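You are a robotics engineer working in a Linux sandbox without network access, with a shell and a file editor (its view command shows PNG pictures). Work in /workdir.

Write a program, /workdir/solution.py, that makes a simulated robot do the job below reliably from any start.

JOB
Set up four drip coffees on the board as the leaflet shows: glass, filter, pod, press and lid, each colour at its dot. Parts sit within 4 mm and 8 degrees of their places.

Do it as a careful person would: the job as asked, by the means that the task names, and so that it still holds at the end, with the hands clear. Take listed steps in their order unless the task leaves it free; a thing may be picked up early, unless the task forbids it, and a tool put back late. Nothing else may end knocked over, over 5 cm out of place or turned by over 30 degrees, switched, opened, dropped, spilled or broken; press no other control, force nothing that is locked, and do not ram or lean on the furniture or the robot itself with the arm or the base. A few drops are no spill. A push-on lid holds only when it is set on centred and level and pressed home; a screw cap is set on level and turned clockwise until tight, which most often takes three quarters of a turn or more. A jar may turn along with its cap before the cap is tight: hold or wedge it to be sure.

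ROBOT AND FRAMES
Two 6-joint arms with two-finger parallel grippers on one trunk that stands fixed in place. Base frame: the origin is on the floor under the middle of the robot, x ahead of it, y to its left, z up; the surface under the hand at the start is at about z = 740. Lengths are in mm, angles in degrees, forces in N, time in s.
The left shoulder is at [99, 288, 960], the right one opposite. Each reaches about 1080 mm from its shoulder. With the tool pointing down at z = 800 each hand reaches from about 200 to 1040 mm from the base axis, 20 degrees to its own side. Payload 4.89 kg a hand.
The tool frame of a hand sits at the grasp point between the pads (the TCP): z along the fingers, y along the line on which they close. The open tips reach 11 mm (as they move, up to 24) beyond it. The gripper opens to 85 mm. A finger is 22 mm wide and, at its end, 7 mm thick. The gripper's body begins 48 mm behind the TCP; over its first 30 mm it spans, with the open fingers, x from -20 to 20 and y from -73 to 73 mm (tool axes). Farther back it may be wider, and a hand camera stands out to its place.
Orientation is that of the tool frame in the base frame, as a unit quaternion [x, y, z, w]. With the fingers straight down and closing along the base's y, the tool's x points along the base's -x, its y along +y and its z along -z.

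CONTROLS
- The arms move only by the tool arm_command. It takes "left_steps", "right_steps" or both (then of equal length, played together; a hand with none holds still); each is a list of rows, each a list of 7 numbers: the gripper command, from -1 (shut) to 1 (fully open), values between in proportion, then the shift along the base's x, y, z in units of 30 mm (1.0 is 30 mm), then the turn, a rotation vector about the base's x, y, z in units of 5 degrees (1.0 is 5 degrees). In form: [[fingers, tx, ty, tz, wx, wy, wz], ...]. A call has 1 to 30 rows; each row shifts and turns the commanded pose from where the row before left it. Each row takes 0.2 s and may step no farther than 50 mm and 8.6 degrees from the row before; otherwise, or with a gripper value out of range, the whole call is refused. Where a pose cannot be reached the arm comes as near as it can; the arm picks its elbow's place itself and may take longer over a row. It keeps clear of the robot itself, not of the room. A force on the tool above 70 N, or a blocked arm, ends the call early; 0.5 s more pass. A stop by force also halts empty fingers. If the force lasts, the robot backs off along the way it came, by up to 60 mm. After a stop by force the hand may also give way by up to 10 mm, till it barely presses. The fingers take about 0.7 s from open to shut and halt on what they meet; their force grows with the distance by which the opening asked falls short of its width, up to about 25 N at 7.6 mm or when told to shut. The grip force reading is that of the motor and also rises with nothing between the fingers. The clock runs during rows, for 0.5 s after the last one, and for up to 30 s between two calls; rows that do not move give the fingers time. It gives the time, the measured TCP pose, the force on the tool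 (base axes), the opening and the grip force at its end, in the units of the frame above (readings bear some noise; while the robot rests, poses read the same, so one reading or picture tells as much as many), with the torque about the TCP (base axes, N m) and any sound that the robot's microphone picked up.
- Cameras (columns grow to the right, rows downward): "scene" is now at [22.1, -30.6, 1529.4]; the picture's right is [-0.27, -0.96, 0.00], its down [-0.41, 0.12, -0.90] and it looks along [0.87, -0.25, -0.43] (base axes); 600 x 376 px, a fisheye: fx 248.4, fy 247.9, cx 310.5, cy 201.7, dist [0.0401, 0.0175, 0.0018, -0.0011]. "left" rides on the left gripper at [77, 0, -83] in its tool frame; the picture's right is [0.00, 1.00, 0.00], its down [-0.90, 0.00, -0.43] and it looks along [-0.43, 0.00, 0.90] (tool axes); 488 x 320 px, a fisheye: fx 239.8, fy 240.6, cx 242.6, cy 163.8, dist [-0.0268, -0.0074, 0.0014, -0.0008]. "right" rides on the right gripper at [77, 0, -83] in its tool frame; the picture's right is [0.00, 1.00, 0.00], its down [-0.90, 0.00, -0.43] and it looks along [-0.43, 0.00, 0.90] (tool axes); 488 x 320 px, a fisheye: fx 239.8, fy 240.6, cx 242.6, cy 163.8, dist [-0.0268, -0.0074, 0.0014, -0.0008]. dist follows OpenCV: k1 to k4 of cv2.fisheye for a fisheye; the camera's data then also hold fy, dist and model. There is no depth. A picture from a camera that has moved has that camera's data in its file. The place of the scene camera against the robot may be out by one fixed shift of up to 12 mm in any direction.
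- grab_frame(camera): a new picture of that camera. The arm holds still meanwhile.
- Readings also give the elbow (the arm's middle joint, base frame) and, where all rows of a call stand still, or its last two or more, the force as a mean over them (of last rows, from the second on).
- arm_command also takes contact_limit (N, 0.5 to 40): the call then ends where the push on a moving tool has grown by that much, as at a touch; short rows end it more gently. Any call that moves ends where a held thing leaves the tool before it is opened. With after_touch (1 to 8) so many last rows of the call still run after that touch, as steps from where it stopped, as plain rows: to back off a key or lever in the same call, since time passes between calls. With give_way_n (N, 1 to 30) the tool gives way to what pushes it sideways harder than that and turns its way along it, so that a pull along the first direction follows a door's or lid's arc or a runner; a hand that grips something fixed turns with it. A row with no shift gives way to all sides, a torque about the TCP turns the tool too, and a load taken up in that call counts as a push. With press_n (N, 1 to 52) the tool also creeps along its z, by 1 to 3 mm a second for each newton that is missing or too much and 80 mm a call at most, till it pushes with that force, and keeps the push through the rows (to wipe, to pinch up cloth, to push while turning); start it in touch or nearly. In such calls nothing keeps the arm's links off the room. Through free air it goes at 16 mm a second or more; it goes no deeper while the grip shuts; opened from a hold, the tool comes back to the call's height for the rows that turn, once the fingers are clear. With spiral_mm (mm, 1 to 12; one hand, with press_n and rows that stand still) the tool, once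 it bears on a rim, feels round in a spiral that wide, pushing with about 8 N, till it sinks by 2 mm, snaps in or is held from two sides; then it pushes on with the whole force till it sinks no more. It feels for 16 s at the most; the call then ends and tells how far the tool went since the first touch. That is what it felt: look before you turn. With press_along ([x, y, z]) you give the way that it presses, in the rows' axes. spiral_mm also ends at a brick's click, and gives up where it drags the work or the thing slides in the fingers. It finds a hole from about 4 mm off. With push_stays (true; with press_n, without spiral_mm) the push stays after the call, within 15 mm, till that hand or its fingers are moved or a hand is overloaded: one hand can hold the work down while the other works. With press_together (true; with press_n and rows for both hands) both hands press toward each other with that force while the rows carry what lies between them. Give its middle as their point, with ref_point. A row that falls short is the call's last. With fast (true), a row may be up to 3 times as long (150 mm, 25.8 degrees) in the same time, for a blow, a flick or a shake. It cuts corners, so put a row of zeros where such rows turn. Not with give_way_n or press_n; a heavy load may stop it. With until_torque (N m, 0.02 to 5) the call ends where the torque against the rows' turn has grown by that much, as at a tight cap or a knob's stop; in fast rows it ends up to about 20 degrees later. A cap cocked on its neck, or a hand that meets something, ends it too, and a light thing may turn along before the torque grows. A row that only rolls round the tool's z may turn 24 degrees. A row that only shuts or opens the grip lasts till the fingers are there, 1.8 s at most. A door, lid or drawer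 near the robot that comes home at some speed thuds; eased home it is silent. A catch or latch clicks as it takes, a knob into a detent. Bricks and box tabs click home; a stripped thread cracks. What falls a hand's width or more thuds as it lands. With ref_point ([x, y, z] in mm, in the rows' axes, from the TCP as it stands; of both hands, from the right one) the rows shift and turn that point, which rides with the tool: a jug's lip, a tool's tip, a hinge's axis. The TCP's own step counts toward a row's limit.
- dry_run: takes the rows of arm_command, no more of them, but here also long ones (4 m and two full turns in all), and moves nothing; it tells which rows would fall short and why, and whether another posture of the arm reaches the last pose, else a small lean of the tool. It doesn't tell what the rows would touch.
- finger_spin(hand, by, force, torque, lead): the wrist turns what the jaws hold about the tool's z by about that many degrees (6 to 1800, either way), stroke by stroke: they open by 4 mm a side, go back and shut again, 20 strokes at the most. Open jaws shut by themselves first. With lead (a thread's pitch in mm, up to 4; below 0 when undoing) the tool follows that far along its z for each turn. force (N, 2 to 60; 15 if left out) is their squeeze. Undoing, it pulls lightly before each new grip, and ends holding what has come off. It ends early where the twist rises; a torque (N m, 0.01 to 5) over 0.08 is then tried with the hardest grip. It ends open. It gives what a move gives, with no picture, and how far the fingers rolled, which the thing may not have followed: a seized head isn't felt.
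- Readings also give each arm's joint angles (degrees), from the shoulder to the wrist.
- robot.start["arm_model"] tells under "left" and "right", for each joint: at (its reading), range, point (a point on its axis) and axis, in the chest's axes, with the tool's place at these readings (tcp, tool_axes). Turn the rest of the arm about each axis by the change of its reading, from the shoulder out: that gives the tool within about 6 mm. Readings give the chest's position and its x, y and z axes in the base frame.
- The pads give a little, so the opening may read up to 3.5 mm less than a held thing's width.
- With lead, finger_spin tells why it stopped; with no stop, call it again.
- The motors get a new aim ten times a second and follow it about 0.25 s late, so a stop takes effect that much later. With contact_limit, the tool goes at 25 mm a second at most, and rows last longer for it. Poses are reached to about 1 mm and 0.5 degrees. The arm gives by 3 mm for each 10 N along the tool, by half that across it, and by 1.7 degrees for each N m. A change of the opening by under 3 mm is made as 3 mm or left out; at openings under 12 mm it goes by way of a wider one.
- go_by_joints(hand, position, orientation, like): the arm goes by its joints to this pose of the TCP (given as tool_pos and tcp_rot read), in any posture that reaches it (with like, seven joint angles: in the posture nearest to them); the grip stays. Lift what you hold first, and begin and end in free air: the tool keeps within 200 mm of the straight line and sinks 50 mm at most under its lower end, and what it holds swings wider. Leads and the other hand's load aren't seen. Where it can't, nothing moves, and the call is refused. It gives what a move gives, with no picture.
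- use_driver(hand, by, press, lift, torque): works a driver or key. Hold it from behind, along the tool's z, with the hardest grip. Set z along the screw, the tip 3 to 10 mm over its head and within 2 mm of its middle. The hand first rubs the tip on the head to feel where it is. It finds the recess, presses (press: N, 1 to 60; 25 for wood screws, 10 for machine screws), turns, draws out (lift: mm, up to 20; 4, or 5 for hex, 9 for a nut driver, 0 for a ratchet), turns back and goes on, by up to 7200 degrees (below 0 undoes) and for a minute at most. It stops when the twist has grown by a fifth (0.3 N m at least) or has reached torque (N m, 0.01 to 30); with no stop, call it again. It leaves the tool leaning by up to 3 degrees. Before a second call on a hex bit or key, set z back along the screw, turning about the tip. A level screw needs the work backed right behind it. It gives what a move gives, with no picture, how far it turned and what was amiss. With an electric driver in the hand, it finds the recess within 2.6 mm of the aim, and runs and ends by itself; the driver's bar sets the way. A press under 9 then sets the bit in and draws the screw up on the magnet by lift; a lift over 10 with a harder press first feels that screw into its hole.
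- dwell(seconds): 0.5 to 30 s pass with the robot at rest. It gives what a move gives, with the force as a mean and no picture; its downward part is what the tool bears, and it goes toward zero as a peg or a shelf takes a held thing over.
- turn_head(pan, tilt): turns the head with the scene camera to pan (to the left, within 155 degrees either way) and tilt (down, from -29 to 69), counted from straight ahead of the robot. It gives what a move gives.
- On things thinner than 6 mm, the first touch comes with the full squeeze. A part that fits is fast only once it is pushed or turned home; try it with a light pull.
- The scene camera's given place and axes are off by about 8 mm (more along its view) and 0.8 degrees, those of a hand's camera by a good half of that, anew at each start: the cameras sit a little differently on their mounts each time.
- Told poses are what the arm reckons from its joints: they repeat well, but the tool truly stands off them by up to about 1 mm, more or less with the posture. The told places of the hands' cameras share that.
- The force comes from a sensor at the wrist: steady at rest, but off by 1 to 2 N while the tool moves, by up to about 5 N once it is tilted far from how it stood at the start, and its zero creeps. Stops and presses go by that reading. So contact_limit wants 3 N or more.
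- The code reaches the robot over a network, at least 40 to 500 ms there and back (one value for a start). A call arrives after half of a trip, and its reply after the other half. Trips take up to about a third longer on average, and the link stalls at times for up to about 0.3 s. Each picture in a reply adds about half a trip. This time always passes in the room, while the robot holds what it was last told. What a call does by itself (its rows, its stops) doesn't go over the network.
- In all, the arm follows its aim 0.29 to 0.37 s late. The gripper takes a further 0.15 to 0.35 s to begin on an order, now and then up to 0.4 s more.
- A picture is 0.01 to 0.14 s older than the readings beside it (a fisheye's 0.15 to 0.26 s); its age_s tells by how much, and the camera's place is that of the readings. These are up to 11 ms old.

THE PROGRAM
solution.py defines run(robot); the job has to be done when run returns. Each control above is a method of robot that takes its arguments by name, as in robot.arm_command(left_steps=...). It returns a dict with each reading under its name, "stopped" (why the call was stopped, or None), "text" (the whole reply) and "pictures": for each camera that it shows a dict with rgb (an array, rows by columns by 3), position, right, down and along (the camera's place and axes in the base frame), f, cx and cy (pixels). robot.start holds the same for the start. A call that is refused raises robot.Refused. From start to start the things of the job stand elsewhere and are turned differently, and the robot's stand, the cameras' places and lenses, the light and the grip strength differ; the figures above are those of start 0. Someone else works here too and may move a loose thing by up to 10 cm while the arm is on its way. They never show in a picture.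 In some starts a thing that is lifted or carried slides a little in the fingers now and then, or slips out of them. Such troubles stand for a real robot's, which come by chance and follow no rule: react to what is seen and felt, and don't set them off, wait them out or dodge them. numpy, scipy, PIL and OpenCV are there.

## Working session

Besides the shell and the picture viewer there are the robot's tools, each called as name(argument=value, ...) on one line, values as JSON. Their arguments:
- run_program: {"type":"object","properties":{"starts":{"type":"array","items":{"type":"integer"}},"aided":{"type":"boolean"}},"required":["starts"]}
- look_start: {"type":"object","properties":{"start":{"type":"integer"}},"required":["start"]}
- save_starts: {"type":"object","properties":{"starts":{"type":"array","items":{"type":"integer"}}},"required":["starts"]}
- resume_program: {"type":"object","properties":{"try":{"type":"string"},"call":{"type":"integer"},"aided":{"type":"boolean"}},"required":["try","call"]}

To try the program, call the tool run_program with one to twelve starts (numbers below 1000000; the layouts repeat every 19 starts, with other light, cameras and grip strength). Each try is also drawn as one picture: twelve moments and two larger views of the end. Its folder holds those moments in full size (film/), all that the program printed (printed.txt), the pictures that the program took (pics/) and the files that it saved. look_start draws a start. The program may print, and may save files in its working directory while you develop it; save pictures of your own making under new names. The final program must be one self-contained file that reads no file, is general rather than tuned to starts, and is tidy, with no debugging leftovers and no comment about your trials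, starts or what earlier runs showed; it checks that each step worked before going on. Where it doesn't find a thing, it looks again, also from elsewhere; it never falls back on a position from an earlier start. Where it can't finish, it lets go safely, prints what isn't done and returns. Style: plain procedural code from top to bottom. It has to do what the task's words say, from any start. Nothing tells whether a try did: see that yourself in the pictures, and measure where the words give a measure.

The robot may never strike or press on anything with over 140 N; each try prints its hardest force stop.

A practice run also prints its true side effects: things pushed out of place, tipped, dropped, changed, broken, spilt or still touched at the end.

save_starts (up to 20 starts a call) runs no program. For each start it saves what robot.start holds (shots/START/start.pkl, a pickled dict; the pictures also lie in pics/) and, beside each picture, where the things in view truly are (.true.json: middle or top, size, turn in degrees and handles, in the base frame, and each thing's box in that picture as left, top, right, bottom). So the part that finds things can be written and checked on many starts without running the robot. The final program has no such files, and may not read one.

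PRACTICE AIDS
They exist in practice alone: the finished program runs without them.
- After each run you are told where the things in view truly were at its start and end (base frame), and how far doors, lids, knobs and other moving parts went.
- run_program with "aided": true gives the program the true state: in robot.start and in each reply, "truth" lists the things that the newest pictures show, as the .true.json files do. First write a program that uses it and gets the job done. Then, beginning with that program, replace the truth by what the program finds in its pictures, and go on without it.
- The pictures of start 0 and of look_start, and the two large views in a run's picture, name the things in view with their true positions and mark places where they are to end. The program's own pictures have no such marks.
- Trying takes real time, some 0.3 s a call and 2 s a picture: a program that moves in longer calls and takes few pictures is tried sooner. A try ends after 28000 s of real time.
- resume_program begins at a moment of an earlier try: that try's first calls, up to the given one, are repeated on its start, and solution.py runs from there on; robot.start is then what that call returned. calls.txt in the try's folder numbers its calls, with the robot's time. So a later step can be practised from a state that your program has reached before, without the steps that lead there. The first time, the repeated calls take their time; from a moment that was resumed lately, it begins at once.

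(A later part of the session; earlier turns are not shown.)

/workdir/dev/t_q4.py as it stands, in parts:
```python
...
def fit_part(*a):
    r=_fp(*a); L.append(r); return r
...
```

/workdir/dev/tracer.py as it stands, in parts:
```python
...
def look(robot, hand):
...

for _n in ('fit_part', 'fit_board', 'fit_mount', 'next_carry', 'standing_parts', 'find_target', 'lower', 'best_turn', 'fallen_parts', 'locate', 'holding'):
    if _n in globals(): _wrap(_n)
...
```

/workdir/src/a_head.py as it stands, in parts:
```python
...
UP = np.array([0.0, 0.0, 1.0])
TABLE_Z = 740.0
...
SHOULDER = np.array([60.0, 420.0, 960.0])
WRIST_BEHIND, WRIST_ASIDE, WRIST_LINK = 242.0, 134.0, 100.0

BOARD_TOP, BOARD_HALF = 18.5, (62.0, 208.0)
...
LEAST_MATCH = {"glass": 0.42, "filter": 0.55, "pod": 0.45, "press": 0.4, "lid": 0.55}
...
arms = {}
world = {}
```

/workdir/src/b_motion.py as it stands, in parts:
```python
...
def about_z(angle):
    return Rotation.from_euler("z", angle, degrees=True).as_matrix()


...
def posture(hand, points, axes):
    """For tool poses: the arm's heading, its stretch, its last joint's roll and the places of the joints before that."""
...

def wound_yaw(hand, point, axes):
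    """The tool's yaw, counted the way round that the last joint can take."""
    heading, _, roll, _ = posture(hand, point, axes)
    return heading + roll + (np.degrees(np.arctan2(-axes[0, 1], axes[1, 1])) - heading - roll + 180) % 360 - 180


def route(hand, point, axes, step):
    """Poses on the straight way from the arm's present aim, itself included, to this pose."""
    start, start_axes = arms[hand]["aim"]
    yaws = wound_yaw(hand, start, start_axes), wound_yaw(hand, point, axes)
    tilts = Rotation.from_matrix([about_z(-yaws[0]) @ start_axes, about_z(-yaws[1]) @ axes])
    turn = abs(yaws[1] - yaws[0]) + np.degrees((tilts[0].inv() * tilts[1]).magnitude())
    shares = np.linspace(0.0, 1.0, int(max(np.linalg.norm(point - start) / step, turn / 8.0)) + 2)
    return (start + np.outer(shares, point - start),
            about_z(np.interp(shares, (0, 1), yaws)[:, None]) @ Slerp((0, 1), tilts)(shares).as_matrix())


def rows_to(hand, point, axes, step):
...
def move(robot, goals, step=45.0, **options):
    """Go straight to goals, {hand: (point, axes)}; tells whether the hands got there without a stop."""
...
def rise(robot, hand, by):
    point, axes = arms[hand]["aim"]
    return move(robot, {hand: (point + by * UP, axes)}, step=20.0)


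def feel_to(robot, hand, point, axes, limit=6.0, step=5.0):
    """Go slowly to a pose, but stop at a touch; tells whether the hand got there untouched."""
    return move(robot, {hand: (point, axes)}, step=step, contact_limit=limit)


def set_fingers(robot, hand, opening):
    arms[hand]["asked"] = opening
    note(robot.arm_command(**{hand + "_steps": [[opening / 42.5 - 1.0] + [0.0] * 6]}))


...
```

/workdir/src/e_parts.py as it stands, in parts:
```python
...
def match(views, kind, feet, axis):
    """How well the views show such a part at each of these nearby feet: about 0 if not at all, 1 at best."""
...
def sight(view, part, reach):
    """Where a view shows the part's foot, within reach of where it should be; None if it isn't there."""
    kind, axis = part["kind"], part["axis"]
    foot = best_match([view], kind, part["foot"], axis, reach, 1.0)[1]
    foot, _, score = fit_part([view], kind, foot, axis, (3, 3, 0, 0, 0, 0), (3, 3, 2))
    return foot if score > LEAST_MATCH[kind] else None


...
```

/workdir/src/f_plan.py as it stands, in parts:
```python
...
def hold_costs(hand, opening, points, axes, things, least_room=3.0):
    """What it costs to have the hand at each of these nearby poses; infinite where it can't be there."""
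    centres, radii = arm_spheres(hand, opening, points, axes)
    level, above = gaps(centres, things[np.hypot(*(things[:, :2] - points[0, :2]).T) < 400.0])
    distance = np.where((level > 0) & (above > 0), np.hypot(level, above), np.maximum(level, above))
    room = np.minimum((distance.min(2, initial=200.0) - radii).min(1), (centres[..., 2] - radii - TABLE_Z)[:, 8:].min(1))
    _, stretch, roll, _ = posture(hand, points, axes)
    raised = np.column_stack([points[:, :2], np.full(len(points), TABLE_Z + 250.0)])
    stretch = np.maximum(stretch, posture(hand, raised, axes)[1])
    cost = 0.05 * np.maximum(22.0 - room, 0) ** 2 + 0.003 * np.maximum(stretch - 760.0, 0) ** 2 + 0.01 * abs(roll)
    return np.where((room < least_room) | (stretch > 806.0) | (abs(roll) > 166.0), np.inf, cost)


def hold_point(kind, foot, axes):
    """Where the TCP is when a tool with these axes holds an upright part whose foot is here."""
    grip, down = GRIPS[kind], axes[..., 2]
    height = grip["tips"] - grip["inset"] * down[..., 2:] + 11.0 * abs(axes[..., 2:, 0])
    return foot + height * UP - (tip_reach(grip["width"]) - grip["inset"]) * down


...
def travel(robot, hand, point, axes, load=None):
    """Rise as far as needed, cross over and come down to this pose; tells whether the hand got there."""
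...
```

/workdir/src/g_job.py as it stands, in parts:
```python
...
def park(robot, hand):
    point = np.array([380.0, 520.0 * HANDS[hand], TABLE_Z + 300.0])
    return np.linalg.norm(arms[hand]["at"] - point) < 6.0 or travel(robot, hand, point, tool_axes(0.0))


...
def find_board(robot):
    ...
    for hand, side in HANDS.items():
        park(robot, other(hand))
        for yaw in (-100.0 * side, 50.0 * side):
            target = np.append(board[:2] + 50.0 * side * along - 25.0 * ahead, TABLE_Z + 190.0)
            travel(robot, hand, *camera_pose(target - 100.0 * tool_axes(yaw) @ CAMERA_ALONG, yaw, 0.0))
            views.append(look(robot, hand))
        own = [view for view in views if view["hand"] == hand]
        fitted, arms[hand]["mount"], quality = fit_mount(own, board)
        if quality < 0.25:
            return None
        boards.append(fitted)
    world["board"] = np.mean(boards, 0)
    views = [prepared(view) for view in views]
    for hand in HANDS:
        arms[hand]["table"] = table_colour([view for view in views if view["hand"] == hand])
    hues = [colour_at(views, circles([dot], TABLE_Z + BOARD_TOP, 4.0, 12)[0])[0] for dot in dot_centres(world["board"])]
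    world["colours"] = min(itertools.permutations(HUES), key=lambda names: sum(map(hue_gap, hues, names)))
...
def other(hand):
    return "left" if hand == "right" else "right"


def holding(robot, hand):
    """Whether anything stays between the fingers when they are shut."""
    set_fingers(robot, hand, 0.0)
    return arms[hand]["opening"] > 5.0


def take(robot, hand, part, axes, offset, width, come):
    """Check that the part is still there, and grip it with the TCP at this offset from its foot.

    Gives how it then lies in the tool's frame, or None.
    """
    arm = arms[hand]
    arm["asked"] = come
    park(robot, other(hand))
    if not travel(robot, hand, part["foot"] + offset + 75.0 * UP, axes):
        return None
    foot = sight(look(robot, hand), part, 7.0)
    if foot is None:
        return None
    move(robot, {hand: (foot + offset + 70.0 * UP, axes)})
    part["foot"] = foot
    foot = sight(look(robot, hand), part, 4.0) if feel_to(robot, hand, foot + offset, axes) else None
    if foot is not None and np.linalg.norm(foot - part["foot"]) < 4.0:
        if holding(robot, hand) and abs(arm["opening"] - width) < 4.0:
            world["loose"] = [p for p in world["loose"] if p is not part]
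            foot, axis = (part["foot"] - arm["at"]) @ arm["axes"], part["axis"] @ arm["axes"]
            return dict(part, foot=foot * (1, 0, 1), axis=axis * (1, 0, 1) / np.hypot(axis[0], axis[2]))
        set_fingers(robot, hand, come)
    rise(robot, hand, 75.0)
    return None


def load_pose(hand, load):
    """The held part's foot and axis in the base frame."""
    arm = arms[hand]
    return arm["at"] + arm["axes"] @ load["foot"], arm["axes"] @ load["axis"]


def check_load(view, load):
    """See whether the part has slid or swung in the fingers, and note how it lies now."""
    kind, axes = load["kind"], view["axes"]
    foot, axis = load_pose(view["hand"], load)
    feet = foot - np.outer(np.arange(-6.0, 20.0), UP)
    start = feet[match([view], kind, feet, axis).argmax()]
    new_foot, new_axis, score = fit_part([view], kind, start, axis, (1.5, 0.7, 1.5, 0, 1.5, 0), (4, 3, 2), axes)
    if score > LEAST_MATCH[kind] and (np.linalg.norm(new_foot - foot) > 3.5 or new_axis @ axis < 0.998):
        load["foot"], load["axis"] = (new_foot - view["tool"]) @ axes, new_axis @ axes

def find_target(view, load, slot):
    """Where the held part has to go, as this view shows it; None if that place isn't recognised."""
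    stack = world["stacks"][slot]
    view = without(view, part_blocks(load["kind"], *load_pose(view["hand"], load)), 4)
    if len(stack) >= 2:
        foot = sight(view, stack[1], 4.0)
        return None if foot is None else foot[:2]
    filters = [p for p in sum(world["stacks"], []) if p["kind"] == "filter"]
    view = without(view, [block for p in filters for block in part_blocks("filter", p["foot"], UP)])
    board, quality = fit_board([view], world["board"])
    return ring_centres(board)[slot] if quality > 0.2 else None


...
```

View /workdir/view/a.png

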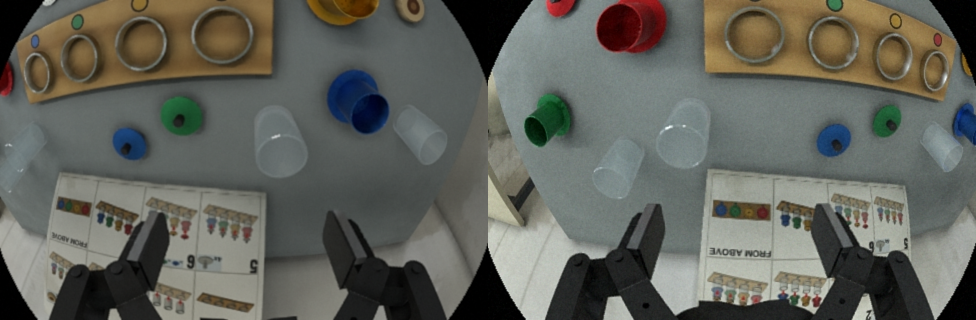

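```bash
cd /workdir && python3 - <<'E'
p='src/b_motion.py'; s=open(p).read()
s=s.replace('''def wound_yaw(''','''def within_reach(hand, point, axes):
    """The point, drawn in towards the shoulder if the arm is too short for it."""
    heading, stretch, _, _ = posture(hand, point, axes)
    return point - about_z(heading)[:, 0] * 1.1 * max(stretch - MOST_STRETCH, 0.0)


def wound_yaw(''')
open(p,'w').write(s)
p='src/a_head.py'; s=open(p).read()
s=s.replace('WRIST_BEHIND, WRIST_ASIDE, WRIST_LINK = 242.0, 134.0, 100.0','WRIST_BEHIND, WRIST_ASIDE, WRIST_LINK = 242.0, 134.0, 100.0\nMOST_STRETCH, MOST_ROLL = 805.0, 166.0')
open(p,'w').write(s)
p='src/f_plan.py'; s=open(p).read()
a=s.index('    raised = np.column_stack'); b=s.index('def hold_point(')
s=s[:a]+'''    raised = posture(hand, np.column_stack([points[:, :2], np.full(len(points), TABLE_Z + 250.0)]), axes)[1]
    cost = 0.05 * np.maximum(22.0 - room, 0) ** 2 + 0.003 * np.maximum(raised - 760.0, 0) ** 2 + 0.01 * abs(roll)
    fits = (room > least_room) & (np.maximum(stretch, raised - 25.0) < MOST_STRETCH) & (abs(roll) < MOST_ROLL)
    return np.where(fits, cost, np.inf)


'''+s[b:]
a=s.index('    start, start_axes = arms[hand]["aim"]\n    if start[2]')
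s=s[:a]+'''    start, start_axes = arms[hand]["aim"]
    if start[2] < height - 2.0:
        if not move(robot, {hand: (within_reach(hand, np.append(start[:2], height), start_axes), start_axes)}, 30.0):
            return False
    if point[2] > height - 2.0:
        return move(robot, {hand: (point, axes)})
    over = within_reach(hand, np.append(point[:2], height), axes)
    return move(robot, {hand: (over, axes)}) and feel_to(robot, hand, point, axes)
'''
open(p,'w').write(s)
p='src/g_job.py'; s=open(p).read()
a=s.index('def take('); b=s.index('def find_target(')
s=s[:a]+'''def take(robot, hand, part, axes, offset, width, come):
    """Check that the part is still there, and grip it with the TCP at this offset from its foot.

    Gives the load, which is the part with its foot and axis in the tool's frame, or None.
    """
    arm = arms[hand]
    arm["asked"] = come
    park(robot, other(hand))
    if not travel(robot, hand, within_reach(hand, part["foot"] + offset + 75.0 * UP, axes), axes):
        return None
    foot = sight(look(robot, hand), part, 7.0)
    if foot is None:
        return None
    part["foot"] = foot
    move(robot, {hand: (within_reach(hand, foot + offset + 70.0 * UP, axes), axes)})
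    if feel_to(robot, hand, foot + offset, axes):
        view = look(robot, hand)
        again = sight(view, part, 4.0)
        if again is not None and np.linalg.norm(again - foot) < 4.0:
            if holding(robot, hand) and abs(arm["opening"] - width) < 4.0:
                world["loose"] = [p for p in world["loose"] if p is not part]
                pose = np.array([foot - arm["at"], part["axis"]]) @ arm["axes"] * (1, 0, 1)
                load = dict(part, foot=pose[0], axis=pose[1] / np.linalg.norm(pose[1]))
                return dict(load, seen=seen_load(view, load))
            set_fingers(robot, hand, come)
    rise(robot, hand, 60.0)
    return None


def load_pose(hand, load):
    """The held part's foot and axis in the base frame."""
    arm = arms[hand]
    return arm["at"] + arm["axes"] @ load["foot"], arm["axes"] @ load["axis"]


def seen_load(view, load):
    """The foot and the axis of the part between the fingers as the view shows them, in the tool's frame, or None."""
    kind, axes = load["kind"], view["axes"]
    foot, axis = view["tool"] + axes @ load["foot"], axes @ load["axis"]
    feet = foot - np.outer(np.arange(-6.0, 20.0), UP)
    foot = feet[match([view], kind, feet, axis).argmax()]
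    foot, axis, score = fit_part([view], kind, foot, axis, (1.5, 0.7, 1.5, 0, 1.5, 0), (4, 3, 2), axes)
    return np.array([foot - view["tool"], axis]) @ axes * (1, 0, 1) if score > LEAST_MATCH[kind] else None


def check_load(view, load):
    """See whether the part has slid or swung in the fingers, and note how it lies now."""
    seen = seen_load(view, load)
    if seen is not None and load["seen"] is not None:
        slide, swing = seen - load["seen"]
        if np.linalg.norm(slide) > 2.5 or np.linalg.norm(swing) > 0.05:
            axis = load["axis"] + swing
            load.update(foot=load["foot"] + slide, axis=axis / np.linalg.norm(axis), seen=seen)


'''+s[b:]
s=s.replace("quality > 0.2 else","quality > 0.42 else").replace("if quality < 0.25","if quality < 0.45")
s=s.replace('''    return move(robot, {hand: (point + by * UP, axes)}, step=20.0)''','')
open(p,'w').write(s)
p='src/b_motion.py'; s=open(p).read()
s=s.replace('return move(robot, {hand: (point + by * UP, axes)}, step=20.0)','return move(robot, {hand: (within_reach(hand, point + by * UP, axes), axes)}, step=20.0)')
open(p,'w').write(s)
E
sed -i "s/'locate', 'holding')/'locate', 'holding', 'seen_load')/" dev/tracer.py
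python3 dev/t_plan.py runs/006_start96; dev/build.sh
```

```text
t96 803,0 | r18(4) l12(3) r12(2) l6(2) | l24(6) r24(6) r6(2) l0(1) | r6(3) l0(2) r0(1) l0(1) | l0(1) r0(1) l0(1) r0(1) | r24(21) l18(14) r18(8) r12(3) 9s
1178 solution.py
```

run_program(starts=[111,112,113,114,115,116,117,118,119,120,121,122], aided=true)

```text
start 111: the program ran to its end; ended at 888 s after 397 calls; force stops 0; side effects: none; picture: runs/009_start111/film.png
truly, at the start (base frame, mm): coffee glass middle [871.0, 228.0, 783.0], turned -76.0 degrees; drip filter middle [721.0, -235.0, 771.0], turned -88.0 degrees; coffee pod middle [540.0, 453.0, 749.0], turned 147.0 degrees; filter press middle [545.0, 105.0, 756.0], turned -90.0 degrees; filter lid middle [528.0, -363.0, 754.0], turned -102.0 degrees; coffee glass middle [846.0, -201.0, 783.0], turned 75.0 degrees; drip filter middle [806.0, 345.0, 771.0], turned -59.0 degrees; coffee pod middle [637.0, 402.0, 749.0], turned -58.0 degrees; filter press middle [581.0, 28.0, 756.0], turned 95.0 degrees; filter lid middle [570.0, -246.0, 754.0], turned -167.0 degrees; coffee glass middle [882.0, 489.0, 783.0], turned 140.0 degrees; drip filter middle [727.0, -348.0, 771.0], turned -102.0 degrees; coffee pod middle [606.0, 303.0, 749.0], turned -94.0 degrees; filter press middle [545.0, -64.0, 756.0], turned 151.0 degrees; filter lid middle [856.0, 110.0, 754.0], turned 101.0 degrees; coffee glass middle [881.0, -291.0, 783.0], turned -109.0 degrees
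truly, at the end (base frame, mm): coffee glass middle [704.0, 99.0, 801.0], turned -106.0 degrees; drip filter middle [704.0, 197.0, 867.0], turned -58.0 degrees; filter lid middle [704.0, 197.0, 906.0], turned -57.0 degrees; coffee glass middle [704.0, 1.0, 801.0], turned 108.0 degrees; drip filter middle [703.0, 99.0, 867.0], turned -96.0 degrees; filter lid middle [703.0, 99.0, 906.0], turned -144.0 degrees; coffee glass middle [703.0, 197.0, 801.0], turned 120.0 degrees; drip filter middle [704.0, 0.0, 867.0], turned -65.0 degrees; filter lid middle [705.0, 1.0, 906.0], turned 101.0 degrees; coffee glass middle [703.0, -97.0, 801.0], turned -71.0 degrees; drip filter middle [703.0, -96.0, 867.0], turned 9.0 degrees; filter lid middle [704.0, -96.0, 906.0], turned -21.0 degrees

start 112: the program ran to its end; ended at 730 s after 411 calls; force stops 0; side effects: none; picture: runs/009_start112/film.png
truly, at the start (base frame, mm): coffee glass middle [874.0, 126.0, 783.0], turned -87.0 degrees; drip filter middle [706.0, -389.0, 771.0], turned 104.0 degrees; coffee pod middle [599.0, 348.0, 749.0], turned -92.0 degrees; filter press middle [611.0, -55.0, 756.0], turned 61.0 degrees; filter lid middle [601.0, -518.0, 754.0], turned -76.0 degrees; coffee glass middle [819.0, -365.0, 783.0], turned -140.0 degrees; drip filter middle [733.0, 191.0, 771.0], turned -85.0 degrees; coffee pod middle [626.0, 257.0, 749.0], turned -173.0 degrees; filter press middle [595.0, -128.0, 756.0], turned -90.0 degrees; filter lid middle [606.0, -431.0, 754.0], turned -179.0 degrees; coffee glass middle [857.0, 251.0, 783.0], turned 37.0 degrees; drip filter middle [748.0, -518.0, 771.0], turned -72.0 degrees; coffee pod middle [641.0, 145.0, 749.0], turned -97.0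 degrees; filter press middle [584.0, -214.0, 756.0], turned 45.0 degrees; filter lid middle [920.0, -2.0, 754.0], turned 82.0 degrees; coffee glass middle [860.0, -465.0, 783.0], turned -4.0 degrees
truly, at the end (base frame, mm): coffee glass middle [752.0, -52.0, 801.0], turned -95.0 degrees; drip filter middle [752.0, 47.0, 867.0], turned 129.0 degrees; filter press middle [752.0, 48.0, 880.0], turned 76.0 degrees; filter lid middle [753.0, 48.0, 906.0], turned -31.0 degrees; coffee glass middle [753.0, -149.0, 801.0], turned -92.0 degrees; drip filter middle [752.0, -51.0, 867.0], turned -108.0 degrees; filter press middle [752.0, -50.0, 880.0], turned -87.0 degrees; filter lid middle [752.0, -50.0, 906.0], turned -149.0 degrees; coffee glass middle [752.0, 47.0, 801.0], turned -1.0 degrees; drip filter middle [754.0, -149.0, 867.0], turned -21.0 degrees; filter lid middle [753.0, -149.0, 906.0], turned 104.0 degrees; coffee glass middle [753.0, -246.0, 801.0], turned 41.0 degrees; drip filter middle [754.0, -246.0, 867.0], turned 101.0 degrees; filter press middle [756.0, -245.0, 880.0], turned -91.0 degrees; filter lid middle [755.0, -246.0, 906.0], turned 36.0 degrees

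start 113: the program ran to its end; ended at 364 s after 211 calls; force stops 0; side effects: none; picture: runs/009_start113/film.png
truly, at the start (base frame, mm): coffee glass middle [747.0, 330.0, 783.0], turned 57.0 degrees; drip filter middle [648.0, -305.0, 771.0], turned -79.0 degrees; coffee pod middle [496.0, 393.0, 749.0], turned 103.0 degrees; filter press middle [439.0, -7.0, 756.0], turned 158.0 degrees; filter lid middle [564.0, -517.0, 754.0], turned 131.0 degrees; coffee glass middle [829.0, -304.0, 783.0], turned -138.0 degrees; drip filter middle [617.0, 291.0, 771.0], turned -99.0 degrees; coffee pod middle [482.0, 307.0, 749.0], turned 116.0 degrees; filter press middle [526.0, 1.0, 756.0], turned 92.0 degrees; filter lid middle [517.0, -361.0, 754.0], turned -101.0 degrees; coffee glass middle [868.0, 371.0, 783.0], turned -5.0 degrees; drip filter middle [698.0, -463.0, 771.0], turned -164.0 degrees; coffee pod middle [541.0, 175.0, 749.0], turned -76.0 degrees; filter press middle [510.0, -117.0, 756.0], turned 92.0 degrees; filter lid middle [798.0, 66.0, 754.0], turned 108.0 degrees; coffee glass middle [864.0, -429.0, 783.0], turned 171.0 degrees
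truly, at the end (base frame, mm): 
Not done: the step 'filter' and those after it.

start 114: the program ran to its end; ended at 900 s after 493 calls; force stops 0; side effects: none; picture: runs/009_start114/film.png
truly, at the start (base frame, mm): coffee glass middle [882.0, 275.0, 783.0], turned 144.0 degrees; drip filter middle [861.0, -234.0, 771.0], turned -81.0 degrees; coffee pod middle [843.0, 485.0, 749.0], turned -130.0 degrees; filter press middle [607.0, 85.0, 756.0], turned 148.0 degrees; filter lid middle [613.0, -355.0, 754.0], turned -68.0 degrees; coffee glass middle [870.0, -136.0, 783.0], turned -85.0 degrees; drip filter middle [721.0, 338.0, 771.0], turned -80.0 degrees; coffee pod middle [596.0, 392.0, 749.0], turned -109.0 degrees; filter press middle [604.0, 6.0, 756.0], turned -170.0 degrees; filter lid middle [709.0, -308.0, 754.0], turned 175.0 degrees; coffee glass middle [973.0, 445.0, 783.0], turned 47.0 degrees; drip filter middle [807.0, -346.0, 771.0], turned -96.0 degrees; coffee pod middle [578.0, 306.0, 749.0], turned 110.0 degrees; filter press middle [595.0, -61.0, 756.0], turned -90.0 degrees; filter lid middle [887.0, 72.0, 754.0], turned -180.0 degrees; coffee glass middle [971.0, -368.0, 783.0], turned -93.0 degrees
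truly, at the end (base frame, mm): coffee glass middle [754.0, 99.0, 801.0], turned 106.0 degrees; drip filter middle [754.0, 197.0, 867.0], turned -43.0 degrees; filter lid middle [754.0, 197.0, 906.0], turned -22.0 degrees; coffee glass middle [753.0, 1.0, 801.0], turned -38.0 degrees; drip filter middle [755.0, 99.0, 867.0], turned -116.0 degrees; filter press middle [756.0, 98.0, 880.0], turned -161.0 degrees; filter lid middle [755.0, 99.0, 906.0], turned -155.0 degrees; coffee glass middle [754.0, 197.0, 801.0], turned 32.0 degrees; drip filter middle [753.0, 1.0, 867.0], turned -59.0 degrees; filter lid middle [754.0, 1.0, 906.0], turned -149.0 degrees; coffee glass middle [753.0, -96.0, 801.0], turned -78.0 degrees; drip filter middle [753.0, -97.0, 867.0], turned -135.0 degrees; filter lid middle [752.0, -96.0, 906.0], turned 43.0 degrees

start 115: the program ran to its end; ended at 421 s after 211 calls; force stops 0; side effects: none; picture: runs/009_start115/film.png
truly, at the start (base frame, mm): coffee glass middle [930.0, 212.0, 783.0], turned 148.0 degrees; drip filter middle [781.0, -294.0, 771.0], turned -68.0 degrees; coffee pod middle [730.0, 398.0, 749.0], turned 115.0 degrees; filter press middle [659.0, 48.0, 756.0], turned -96.0 degrees; filter lid middle [711.0, -413.0, 754.0], turned -64.0 degrees; coffee glass middle [921.0, -230.0, 783.0], turned -61.0 degrees; drip filter middle [744.0, 284.0, 771.0], turned -91.0 degrees; coffee pod middle [635.0, 321.0, 749.0], turned 81.0 degrees; filter press middle [641.0, -35.0, 756.0], turned -91.0 degrees; filter lid middle [655.0, -289.0, 754.0], turned -106.0 degrees; coffee glass middle [914.0, 438.0, 783.0], turned 16.0 degrees; drip filter middle [900.0, -478.0, 771.0], turned -118.0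 degrees; coffee pod middle [651.0, 225.0, 749.0], turned 63.0 degrees; filter press middle [676.0, -114.0, 756.0], turned -66.0 degrees; filter lid middle [914.0, 83.0, 754.0], turned 133.0 degrees; coffee glass middle [979.0, -341.0, 783.0], turned -150.0 degrees
truly, at the end (base frame, mm): coffee glass middle [930.0, 212.0, 783.0], turned 148.0 degrees; drip filter middle [781.0, -294.0, 771.0], turned -68.0 degrees; coffee pod middle [730.0, 398.0, 749.0], turned 115.0 degrees; filter press middle [659.0, 48.0, 756.0], turned -96.0 degrees; filter lid middle [711.0, -413.0, 754.0], turned -64.0 degrees; coffee glass middle [921.0, -230.0, 783.0], turned -61.0 degrees; drip filter middle [744.0, 284.0, 771.0], turned -91.0 degrees; coffee pod middle [635.0, 321.0, 749.0], turned 81.0 degrees; filter press middle [641.0, -35.0, 756.0], turned -91.0 degrees; filter lid middle [655.0, -289.0, 754.0], turned -106.0 degrees; coffee glass middle [914.0, 438.0, 783.0], turned 16.0 degrees; drip filter middle [900.0, -478.0, 771.0], turned -118.0 degrees; coffee pod middle [651.0, 225.0, 749.0], turned 63.0 degrees; filter press middle [676.0, -114.0, 756.0], turned -66.0 degrees; filter lid middle [914.0, 83.0, 754.0], turned 133.0 degrees; coffee glass middle [979.0, -341.0, 783.0], turned -150.0 degrees
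Not done: the step 'glass' and those after it.

start 116: the program ran to its end; ended at 730 s after 425 calls; force stops 0; side effects: none; picture: runs/009_start116/film.png
truly, at the start (base frame, mm): coffee glass middle [877.0, 301.0, 783.0], turned 127.0 degrees; drip filter middle [818.0, -249.0, 771.0], turned 105.0 degrees; coffee pod middle [582.0, 496.0, 749.0], turned -173.0 degrees; filter press middle [560.0, 126.0, 756.0], turned 93.0 degrees; filter lid middle [706.0, -245.0, 754.0], turned 58.0 degrees; coffee glass middle [849.0, -132.0, 783.0], turned -91.0 degrees; drip filter middle [738.0, 331.0, 771.0], turned -81.0 degrees; coffee pod middle [594.0, 375.0, 749.0], turned -88.0 degrees; filter press middle [536.0, 46.0, 756.0], turned -67.0 degrees; filter lid middle [592.0, -253.0, 754.0], turned -43.0 degrees; coffee glass middle [799.0, 438.0, 783.0], turned 123.0 degrees; drip filter middle [727.0, -407.0, 771.0], turned 16.0 degrees; coffee pod middle [585.0, 274.0, 749.0], turned -24.0 degrees; filter press middle [570.0, -79.0, 756.0], turned -119.0 degrees; filter lid middle [860.0, 126.0, 754.0], turned 69.0 degrees; coffee glass middle [925.0, -291.0, 783.0], turned 162.0 degrees
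truly, at the end (base frame, mm): coffee glass middle [702.0, 98.0, 801.0], turned 83.0 degrees; drip filter middle [703.0, 197.0, 867.0], turned 142.0 degrees; filter lid middle [703.0, 198.0, 906.0], turned 96.0 degrees; coffee glass middle [702.0, 1.0, 801.0], turned -61.0 degrees; drip filter middle [703.0, 98.0, 867.0], turned -118.0 degrees; filter lid middle [703.0, 99.0, 906.0], turned -13.0 degrees; coffee glass middle [703.0, 196.0, 801.0], turned 77.0 degrees; drip filter middle [701.0, 2.0, 867.0], turned 54.0 degrees; filter lid middle [701.0, 2.0, 906.0], turned 62.0 degrees; coffee glass middle [701.0, -97.0, 801.0], turned 176.0 degrees; drip filter middle [701.0, -96.0, 867.0], turned -134.0 degrees; filter lid middle [702.0, -97.0, 906.0], turned 55.0 degrees

start 117: the program ran to its end; ended at 782 s after 397 calls; force stops 0; side effects: none; picture: runs/009_start117/film.png
truly, at the start (base frame, mm): coffee glass middle [796.0, 233.0, 783.0], turned 178.0 degrees; drip filter middle [686.0, -436.0, 771.0], turned -28.0 degrees; coffee pod middle [515.0, 296.0, 749.0], turned -18.0 degrees; filter press middle [562.0, -44.0, 756.0], turned 127.0 degrees; filter lid middle [533.0, -509.0, 754.0], turned 98.0 degrees; coffee glass middle [954.0, -372.0, 783.0], turned 17.0 degrees; drip filter middle [675.0, 191.0, 771.0], turned 170.0 degrees; coffee pod middle [586.0, 179.0, 749.0], turned -95.0 degrees; filter press middle [536.0, -133.0, 756.0], turned 6.0 degrees; filter lid middle [575.0, -394.0, 754.0], turned -75.0 degrees; coffee glass middle [912.0, 234.0, 783.0], turned -143.0 degrees; drip filter middle [699.0, -593.0, 771.0], turned -173.0 degrees; coffee pod middle [507.0, 145.0, 749.0], turned 169.0 degrees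; filter press middle [533.0, -211.0, 756.0], turned 98.0 degrees; filter lid middle [833.0, -119.0, 754.0], turned -75.0 degrees; coffee glass middle [875.0, -532.0, 783.0], turned -40.0 degrees
truly, at the end (base frame, mm): coffee glass middle [704.0, 48.0, 801.0], turned 148.0 degrees; drip filter middle [704.0, 49.0, 867.0], turned 5.0 degrees; filter press middle [703.0, 50.0, 880.0], turned 134.0 degrees; filter lid middle [703.0, 49.0, 906.0], turned 150.0 degrees; coffee glass middle [704.0, -150.0, 801.0], turned 32.0 degrees; drip filter middle [703.0, -50.0, 867.0], turned 148.0 degrees; filter press middle [703.0, -50.0, 880.0], turned 14.0 degrees; filter lid middle [704.0, -50.0, 906.0], turned -38.0 degrees; coffee glass middle [703.0, -51.0, 801.0], turned -174.0 degrees; drip filter middle [704.0, -148.0, 867.0], turned -113.0 degrees; filter press middle [704.0, -147.0, 880.0], turned 105.0 degrees; filter lid middle [704.0, -148.0, 906.0], turned -105.0 degrees; coffee glass middle [703.0, -247.0, 801.0], turned 12.0 degrees; drip filter middle [704.0, -246.0, 867.0], turned 126.0 degrees; filter press middle [703.0, -245.0, 880.0], turned 62.0 degrees; filter lid middle [705.0, -246.0, 906.0], turned 61.0 degrees

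start 118: the program ran to its end; ended at 719 s after 330 calls; force stops 0; side effects: none; picture: runs/009_start118/film.png
truly, at the start (base frame, mm): coffee glass middle [895.0, 237.0, 783.0], turned -54.0 degrees; drip filter middle [586.0, -298.0, 771.0], turned 4.0 degrees; coffee pod middle [494.0, 463.0, 749.0], turned -129.0 degrees; filter press middle [480.0, 55.0, 756.0], turned -76.0 degrees; filter lid middle [545.0, -508.0, 754.0], turned 42.0 degrees; coffee glass middle [836.0, -194.0, 783.0], turned -99.0 degrees; drip filter middle [675.0, 286.0, 771.0], turned -163.0 degrees; coffee pod middle [537.0, 326.0, 749.0], turned -1.0 degrees; filter press middle [534.0, -27.0, 756.0], turned -70.0 degrees; filter lid middle [481.0, -312.0, 754.0], turned 76.0 degrees; coffee glass middle [829.0, 435.0, 783.0], turned 79.0 degrees; drip filter middle [654.0, -436.0, 771.0], turned -19.0 degrees; coffee pod middle [491.0, 251.0, 749.0], turned -101.0 degrees; filter press middle [513.0, -120.0, 756.0], turned -87.0 degrees; filter lid middle [829.0, 127.0, 754.0], turned 91.0 degrees; coffee glass middle [816.0, -367.0, 783.0], turned 13.0 degrees
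truly, at the end (base frame, mm): coffee glass middle [654.0, 50.0, 801.0], turned -70.0 degrees; drip filter middle [653.0, 147.0, 867.0], turned 41.0 degrees; coffee pod middle [652.0, 147.0, 854.0], turned -161.0 degrees; filter press middle [480.0, 55.0, 756.0], turned -76.0 degrees; filter lid middle [545.0, -508.0, 754.0], turned 42.0 degrees; coffee glass middle [654.0, -48.0, 801.0], turned -69.0 degrees; drip filter middle [653.0, 50.0, 867.0], turned 168.0 degrees; filter press middle [534.0, -27.0, 756.0], turned -70.0 degrees; filter lid middle [481.0, -312.0, 754.0], turned 76.0 degrees; coffee glass middle [653.0, 148.0, 801.0], turned 35.0 degrees; drip filter middle [655.0, -48.0, 867.0], turned 27.0 degrees; coffee pod middle [656.0, -48.0, 854.0], turned -123.0 degrees; filter press middle [513.0, -120.0, 756.0], turned -87.0 degrees; filter lid middle [829.0, 127.0, 754.0], turned 91.0 degrees; coffee glass middle [653.0, -146.0, 801.0], turned 50.0 degrees; drip filter middle [653.0, -146.0, 867.0], turned -37.0 degrees
Not done: the step 'pod' and those after it.

start 119: the program ran to its end; ended at 347 s after 175 calls; force stops 0; side effects: none; picture: runs/009_start119/film.png
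truly, at the start (base frame, mm): coffee glass middle [798.0, 138.0, 783.0], turned 82.0 degrees; drip filter middle [633.0, -422.0, 771.0], turned -107.0 degrees; coffee pod middle [610.0, 396.0, 749.0], turned -57.0 degrees; filter press middle [488.0, -36.0, 756.0], turned -104.0 degrees; filter lid middle [479.0, -497.0, 754.0], turned -85.0 degrees; coffee glass middle [831.0, -364.0, 783.0], turned -11.0 degrees; drip filter middle [664.0, 194.0, 771.0], turned -69.0 degrees; coffee pod middle [550.0, 280.0, 749.0], turned -22.0 degrees; filter press middle [472.0, -122.0, 756.0], turned -94.0 degrees; filter lid middle [503.0, -387.0, 754.0], turned -39.0 degrees; coffee glass middle [927.0, 285.0, 783.0], turned -149.0 degrees; drip filter middle [727.0, -615.0, 771.0], turned 165.0 degrees; coffee pod middle [485.0, 139.0, 749.0], turned -72.0 degrees; filter press middle [519.0, -200.0, 756.0], turned 113.0 degrees; filter lid middle [801.0, 8.0, 754.0], turned -87.0 degrees; coffee glass middle [970.0, -466.0, 783.0], turned -58.0 degrees
truly, at the end (base frame, mm): coffee glass middle [653.0, 46.0, 801.0], turned 52.0 degrees; drip filter middle [633.0, -422.0, 771.0], turned -107.0 degrees; coffee pod middle [610.0, 396.0, 749.0], turned -57.0 degrees; filter press middle [488.0, -36.0, 756.0], turned -104.0 degrees; filter lid middle [479.0, -497.0, 754.0], turned -85.0 degrees; coffee glass middle [853.0, -440.0, 769.0], turned 16.0 degrees; drip filter middle [664.0, 194.0, 771.0], turned -69.0 degrees; coffee pod middle [550.0, 280.0, 749.0], turned -22.0 degrees; filter press middle [472.0, -122.0, 756.0], turned -94.0 degrees; filter lid middle [503.0, -387.0, 754.0], turned -39.0 degrees; coffee glass middle [652.0, -52.0, 801.0], turned 176.0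 degrees; drip filter middle [727.0, -615.0, 771.0], turned 165.0 degrees; coffee pod middle [485.0, 139.0, 749.0], turned -72.0 degrees; filter press middle [519.0, -200.0, 756.0], turned 113.0 degrees; filter lid middle [801.0, 8.0, 754.0], turned -87.0 degrees; coffee glass middle [653.0, -149.0, 801.0], turned -36.0 degrees
Not done: the step 'glass' and those after it.

start 120: the program ran to its end; ended at 332 s after 181 calls; force stops 0; side effects: none; picture: runs/009_start120/film.png
truly, at the start (base frame, mm): coffee glass middle [766.0, 181.0, 783.0], turned 178.0 degrees; drip filter middle [710.0, -413.0, 771.0], turned 172.0 degrees; coffee pod middle [511.0, 380.0, 749.0], turned -89.0 degrees; filter press middle [500.0, 11.0, 756.0], turned -5.0 degrees; filter lid middle [601.0, -369.0, 754.0], turned -20.0 degrees; coffee glass middle [799.0, -296.0, 783.0], turned -30.0 degrees; drip filter middle [621.0, 224.0, 771.0], turned -92.0 degrees; coffee pod middle [496.0, 263.0, 749.0], turned -118.0 degrees; filter press middle [490.0, -81.0, 756.0], turned 17.0 degrees; filter lid middle [504.0, -390.0, 754.0], turned -91.0 degrees; coffee glass middle [841.0, 265.0, 783.0], turned -77.0 degrees; drip filter middle [663.0, -553.0, 771.0], turned -81.0 degrees; coffee pod middle [535.0, 168.0, 749.0], turned -86.0 degrees; filter press middle [510.0, -158.0, 756.0], turned -86.0 degrees; filter lid middle [790.0, 47.0, 754.0], turned 113.0 degrees; coffee glass middle [927.0, -401.0, 783.0], turned -145.0 degrees
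truly, at the end (base frame, mm): coffee glass middle [652.0, -2.0, 801.0], turned 148.0 degrees; drip filter middle [710.0, -413.0, 771.0], turned 172.0 degrees; coffee pod middle [511.0, 380.0, 749.0], turned -89.0 degrees; filter press middle [500.0, 11.0, 756.0], turned -5.0 degrees; filter lid middle [601.0, -369.0, 754.0], turned -20.0 degrees; coffee glass middle [849.0, -374.0, 769.0], turned 30.0 degrees; drip filter middle [621.0, 224.0, 771.0], turned -92.0 degrees; coffee pod middle [496.0, 263.0, 749.0], turned -118.0 degrees; filter press middle [490.0, -81.0, 756.0], turned 17.0 degrees; filter lid middle [504.0, -390.0, 754.0], turned -91.0 degrees; coffee glass middle [653.0, 95.0, 801.0], turned -92.0 degrees; drip filter middle [663.0, -553.0, 771.0], turned -81.0 degrees; coffee pod middle [535.0, 168.0, 749.0], turned -86.0 degrees; filter press middle [510.0, -158.0, 756.0], turned -86.0 degrees; filter lid middle [790.0, 47.0, 754.0], turned 113.0 degrees; coffee glass middle [652.0, -99.0, 801.0], turned -122.0 degrees
Not done: the step 'glass' and those after it.

start 121: the program ran to its end; ended at 410 s after 178 calls; force stops 0; side effects: none; picture: runs/009_start121/film.png
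truly, at the start (base frame, mm): coffee glass middle [783.0, 125.0, 783.0], turned 146.0 degrees; drip filter middle [693.0, -325.0, 771.0], turned -93.0 degrees; coffee pod middle [506.0, 391.0, 749.0], turned 160.0 degrees; filter press middle [510.0, 3.0, 756.0], turned -101.0 degrees; filter lid middle [482.0, -426.0, 754.0], turned -159.0 degrees; coffee glass middle [793.0, -289.0, 783.0], turned 151.0 degrees; drip filter middle [730.0, 232.0, 771.0], turned -97.0 degrees; coffee pod middle [486.0, 299.0, 749.0], turned -68.0 degrees; filter press middle [528.0, -84.0, 756.0], turned 44.0 degrees; filter lid middle [494.0, -325.0, 754.0], turned -94.0 degrees; coffee glass middle [728.0, 442.0, 783.0], turned -152.0 degrees; drip filter middle [673.0, -475.0, 771.0], turned -108.0 degrees; coffee pod middle [505.0, 164.0, 749.0], turned 28.0 degrees; filter press middle [496.0, -168.0, 756.0], turned -94.0 degrees; filter lid middle [808.0, -31.0, 754.0], turned 118.0 degrees; coffee glass middle [780.0, -543.0, 783.0], turned -154.0 degrees
truly, at the end (base frame, mm): coffee glass middle [654.0, -1.0, 801.0], turned 123.0 degrees; drip filter middle [693.0, -325.0, 771.0], turned -93.0 degrees; coffee pod middle [506.0, 391.0, 749.0], turned 160.0 degrees; filter press middle [510.0, 3.0, 756.0], turned -101.0 degrees; filter lid middle [482.0, -426.0, 754.0], turned -159.0 degrees; coffee glass middle [747.0, -217.0, 769.0], turned -160.0 degrees; drip filter middle [730.0, 232.0, 771.0], turned -97.0 degrees; coffee pod middle [486.0, 299.0, 749.0], turned -68.0 degrees; filter press middle [528.0, -84.0, 756.0], turned 44.0 degrees; filter lid middle [494.0, -325.0, 754.0], turned -94.0 degrees; coffee glass middle [653.0, 97.0, 801.0], turned 179.0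 degrees; drip filter middle [673.0, -475.0, 771.0], turned -108.0 degrees; coffee pod middle [505.0, 164.0, 749.0], turned 28.0 degrees; filter press middle [496.0, -168.0, 756.0], turned -94.0 degrees; filter lid middle [810.0, -21.0, 754.0], turned 112.0 degrees; coffee glass middle [653.0, -198.0, 801.0], turned -124.0 degrees
Not done: the step 'glass' and those after it.

start 122: the program ran to its end; ended at 830 s after 394 calls; force stops 0; side effects: none; picture: runs/009_start122/film.png
truly, at the start (base frame, mm): coffee glass middle [811.0, 174.0, 783.0], turned 116.0 degrees; drip filter middle [661.0, -272.0, 771.0], turned -7.0 degrees; coffee pod middle [505.0, 441.0, 749.0], turned -73.0 degrees; filter press middle [503.0, 76.0, 756.0], turned -74.0 degrees; filter lid middle [507.0, -408.0, 754.0], turned -96.0 degrees; coffee glass middle [786.0, -288.0, 783.0], turned 114.0 degrees; drip filter middle [627.0, 272.0, 771.0], turned -81.0 degrees; coffee pod middle [525.0, 321.0, 749.0], turned 129.0 degrees; filter press middle [495.0, -19.0, 756.0], turned 65.0 degrees; filter lid middle [512.0, -304.0, 754.0], turned -72.0 degrees; coffee glass middle [799.0, 342.0, 783.0], turned -11.0 degrees; drip filter middle [648.0, -402.0, 771.0], turned 19.0 degrees; coffee pod middle [526.0, 243.0, 749.0], turned -92.0 degrees; filter press middle [532.0, -117.0, 756.0], turned -96.0 degrees; filter lid middle [795.0, -25.0, 754.0], turned 153.0 degrees; coffee glass middle [800.0, -419.0, 783.0], turned 175.0 degrees
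truly, at the end (base frame, mm): coffee glass middle [653.0, 49.0, 801.0], turned 86.0 degrees; drip filter middle [653.0, 147.0, 867.0], turned 53.0 degrees; filter press middle [654.0, 146.0, 880.0], turned -67.0 degrees; filter lid middle [654.0, 147.0, 906.0], turned -44.0 degrees; coffee glass middle [653.0, -49.0, 801.0], turned 152.0 degrees; drip filter middle [654.0, 49.0, 867.0], turned -103.0 degrees; filter press middle [654.0, 50.0, 880.0], turned 65.0 degrees; filter lid middle [654.0, 50.0, 906.0], turned -43.0 degrees; coffee glass middle [653.0, 147.0, 801.0], turned -34.0 degrees; drip filter middle [654.0, -49.0, 867.0], turned 63.0 degrees; filter press middle [654.0, -50.0, 880.0], turned -88.0 degrees; filter lid middle [654.0, -49.0, 906.0], turned 138.0 degrees; coffee glass middle [653.0, -147.0, 801.0], turned -163.0 degrees; drip filter middle [654.0, -147.0, 867.0], turned -54.0 degrees; filter press middle [655.0, -147.0, 880.0], turned -79.0 degrees; filter lid middle [655.0, -147.0, 906.0], turned -38.0 degrees
```

```bash
cd /workdir && cat > dev/summ.py <<'E'
import sys,re,glob
for d in sys.argv[1:]:
    L=open(d+'/log.txt').read(); ls=L.strip().split('\n')
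    ev=[];cur='';last=''
    for i,l in enumerate(ls):
        m=re.match(r'\s*> (take|put|turn_over) \( (\w)\w+ \{kind:(\w+)',l) 
        if m: cur=m[1]+' '+m[3]; ph=0
        m=re.search(r'#(\d+) t',l)
        if m: last=m[1]
        if 'left the tool' in l: ev.append('SLIP %s #%s z%s'%(cur,last,re.search(r'at\[([^\]]*)',l)[1]))
        elif 'STOP' in l and 'as much as was asked' not in l: ev.append('STOP %s #%s %s'%(cur,last,l.split('STOP')[1][:60]))
        elif re.match(r'\s*(take|put)\s+-> None',l): ev.append('fail %s #%s'%(cur,last))
        elif re.match(r'\s*> (survey|turn_over)',l): ev.append(l.split()[1])
    print(d[5:],ls[-1][:60],'lowers',L.count('lower ('),'|',', '.join(ev[1:]))
E
python3 dev/summ.py runs/009_*; sed -n '/> take/,$p' runs/009_start115/log.txt | head -24 | cut -c1-200
```

```text
009_start111 END clock 888 cpu 51 stacks [5, 5, 5, 5] lowers 20 | 
009_start112 END clock 730 cpu 52 stacks [5, 5, 5, 5] lowers 22 | 
009_start113 END clock 363 cpu 79 stacks [2, 2, 2, 1] lowers 8 | SLIP put filter #134 z646.6,-305.0,967.6, fail put filter #135, survey, survey
009_start114 END clock 900 cpu 92 stacks [5, 5, 5, 5] lowers 25 | fail take glass #72, survey, fail put press #334, survey
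009_start115 END clock 421 cpu 183 stacks [0, 0, 0, 0] lowers 0 | fail take glass #36, survey, fail take glass #62, survey, fail take glass #88, survey, fail take glass #114, survey, fail take glass #140, survey, fail take glass #166, survey, fail take glass #192, survey
009_start116 END clock 730 cpu 73 stacks [5, 5, 5, 5] lowers 21 | fail take glass #74, survey
009_start117 END clock 782 cpu 52 stacks [5, 5, 5, 5] lowers 20 | 
009_start118 END clock 717 cpu 118 stacks [2, 3, 3, 3] lowers 11 | fail take glass #66, survey, SLIP put filter #129 z683.9,447.9,903.9, fail put filter #130, survey, SLIP put pod #250 z638.3,-118.0,970.5, fail put pod #251, survey, survey
009_start119 END clock 346 cpu 112 stacks [0, 1, 1, 1] lowers 3 | SLIP put glass #73 z829.9,-363.5,916.6, fail put glass #74, survey, fail take glass #96, survey, survey, fail take glass #155, survey
009_start120 END clock 332 cpu 113 stacks [0, 1, 1, 1] lowers 3 | fail take glass #54, survey, SLIP put glass #116 z798.9,-295.9,918.7, fail put glass #117, survey, fail take glass #139, survey, fail take glass #161, survey
009_start121 END clock 410 cpu 113 stacks [1, 0, 1, 1] lowers 3 | SLIP put glass #73 z792.1,-289.8,935.6, fail put glass #74, survey, fail take glass #96, survey, fail take glass #118, survey, fail take glass #140, survey
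009_start122 END clock 830 cpu 52 stacks [5, 5, 5, 5] lowers 20 | 
> take ( right {kind:glass colour:plain foot:[980.0,-341.0,740.0] axis:[0.000,0.000,1.000] score:0.53} yl(-0,18.0) [-1.4,0.0,74.0] 59.20 82.00)
   #30 t81 l n14 at[380.1,518.6,1040.2] o85.3 F[-0.100,-0.400,0.000] 
   #31 t83 r n6 at[979.2,-340.9,890.1] o82.1 F[0.900,0.600,-0.600] 
 look view32 take glass[979, -341, 783]
 fit_part ((view32) glass [982.0,-340.0,740.0] [0.000,0.000,1.000] (3 3 0 0 0 0) (3 3 2)) -> ([984.0,-339.4,740.0] [0.000,0.000,1.000] 0.61)
   #33 t84 r n1 at[983.4,-339.2,884.7] o82.4 F[0.900,0.600,-0.600] 
   #34 t88 r n15 at[983.4,-339.1,814.5] o82.4 F[0.700,0.200,-0.200] G 
 look view35 take glass[979, -341, 783]
 fit_part ((view35) glass [980.0,-341.4,740.0] [0.000,0.000,1.000] (3 3 0 0 0 0) (3 3 2)) -> ([978.4,-340.9,740.0] [0.000,0.000,1.000] 0.79)
   #36 t90 r n4 at[983.1,-339.0,874.3] o82.4 F[0.900,0.100,-1.100] 
take  -> None
> survey ()
   #37 t94 r n15 at[380.3,-518.5,1040.2] o85.3 F[0.800,0.500,-0.200] 
   #38 t96 l n5 at[569.8,459.0,966.9] o85.3 F[-0.900,-0.300,-0.300] r n5 at[569.8,-458.8,965.9] o85.3 F[0.200,0.500,0.400] 
 look view39 look_from 
 look view40 look_from 
   #41 t98 l n4 at[738.0,459.1,973.3] o85.3 F[-0.600,-0.700,-0.400] r n4 at[737.6,-458.9,972.8] o85.3 F[0.100,0.000,-0.500] 
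 look view42 look_from 
 look view43 look_from lid[711, -413, 754]
   #44 t100 l n4 at[873.7,459.7,990.7] o85.3 F[-0.200,-1.400,-0.600] r n4 at[872.8,-459.0,990.1] o85.3 F[0.600,-0.200,0.000] 
 look view45 look_from glass[914, 438, 783]
 look view46 look_from filter[900, -478, 771]
   #47 t103 l n7 at[873.5,169.3,991.1] o85.3 F[-0.200,-0.200,-0.700] r n7 at[873.1,-168.6,990.8] o85.3 F[1.200,0.200,-0.500] 
 look view48 look_from 
```

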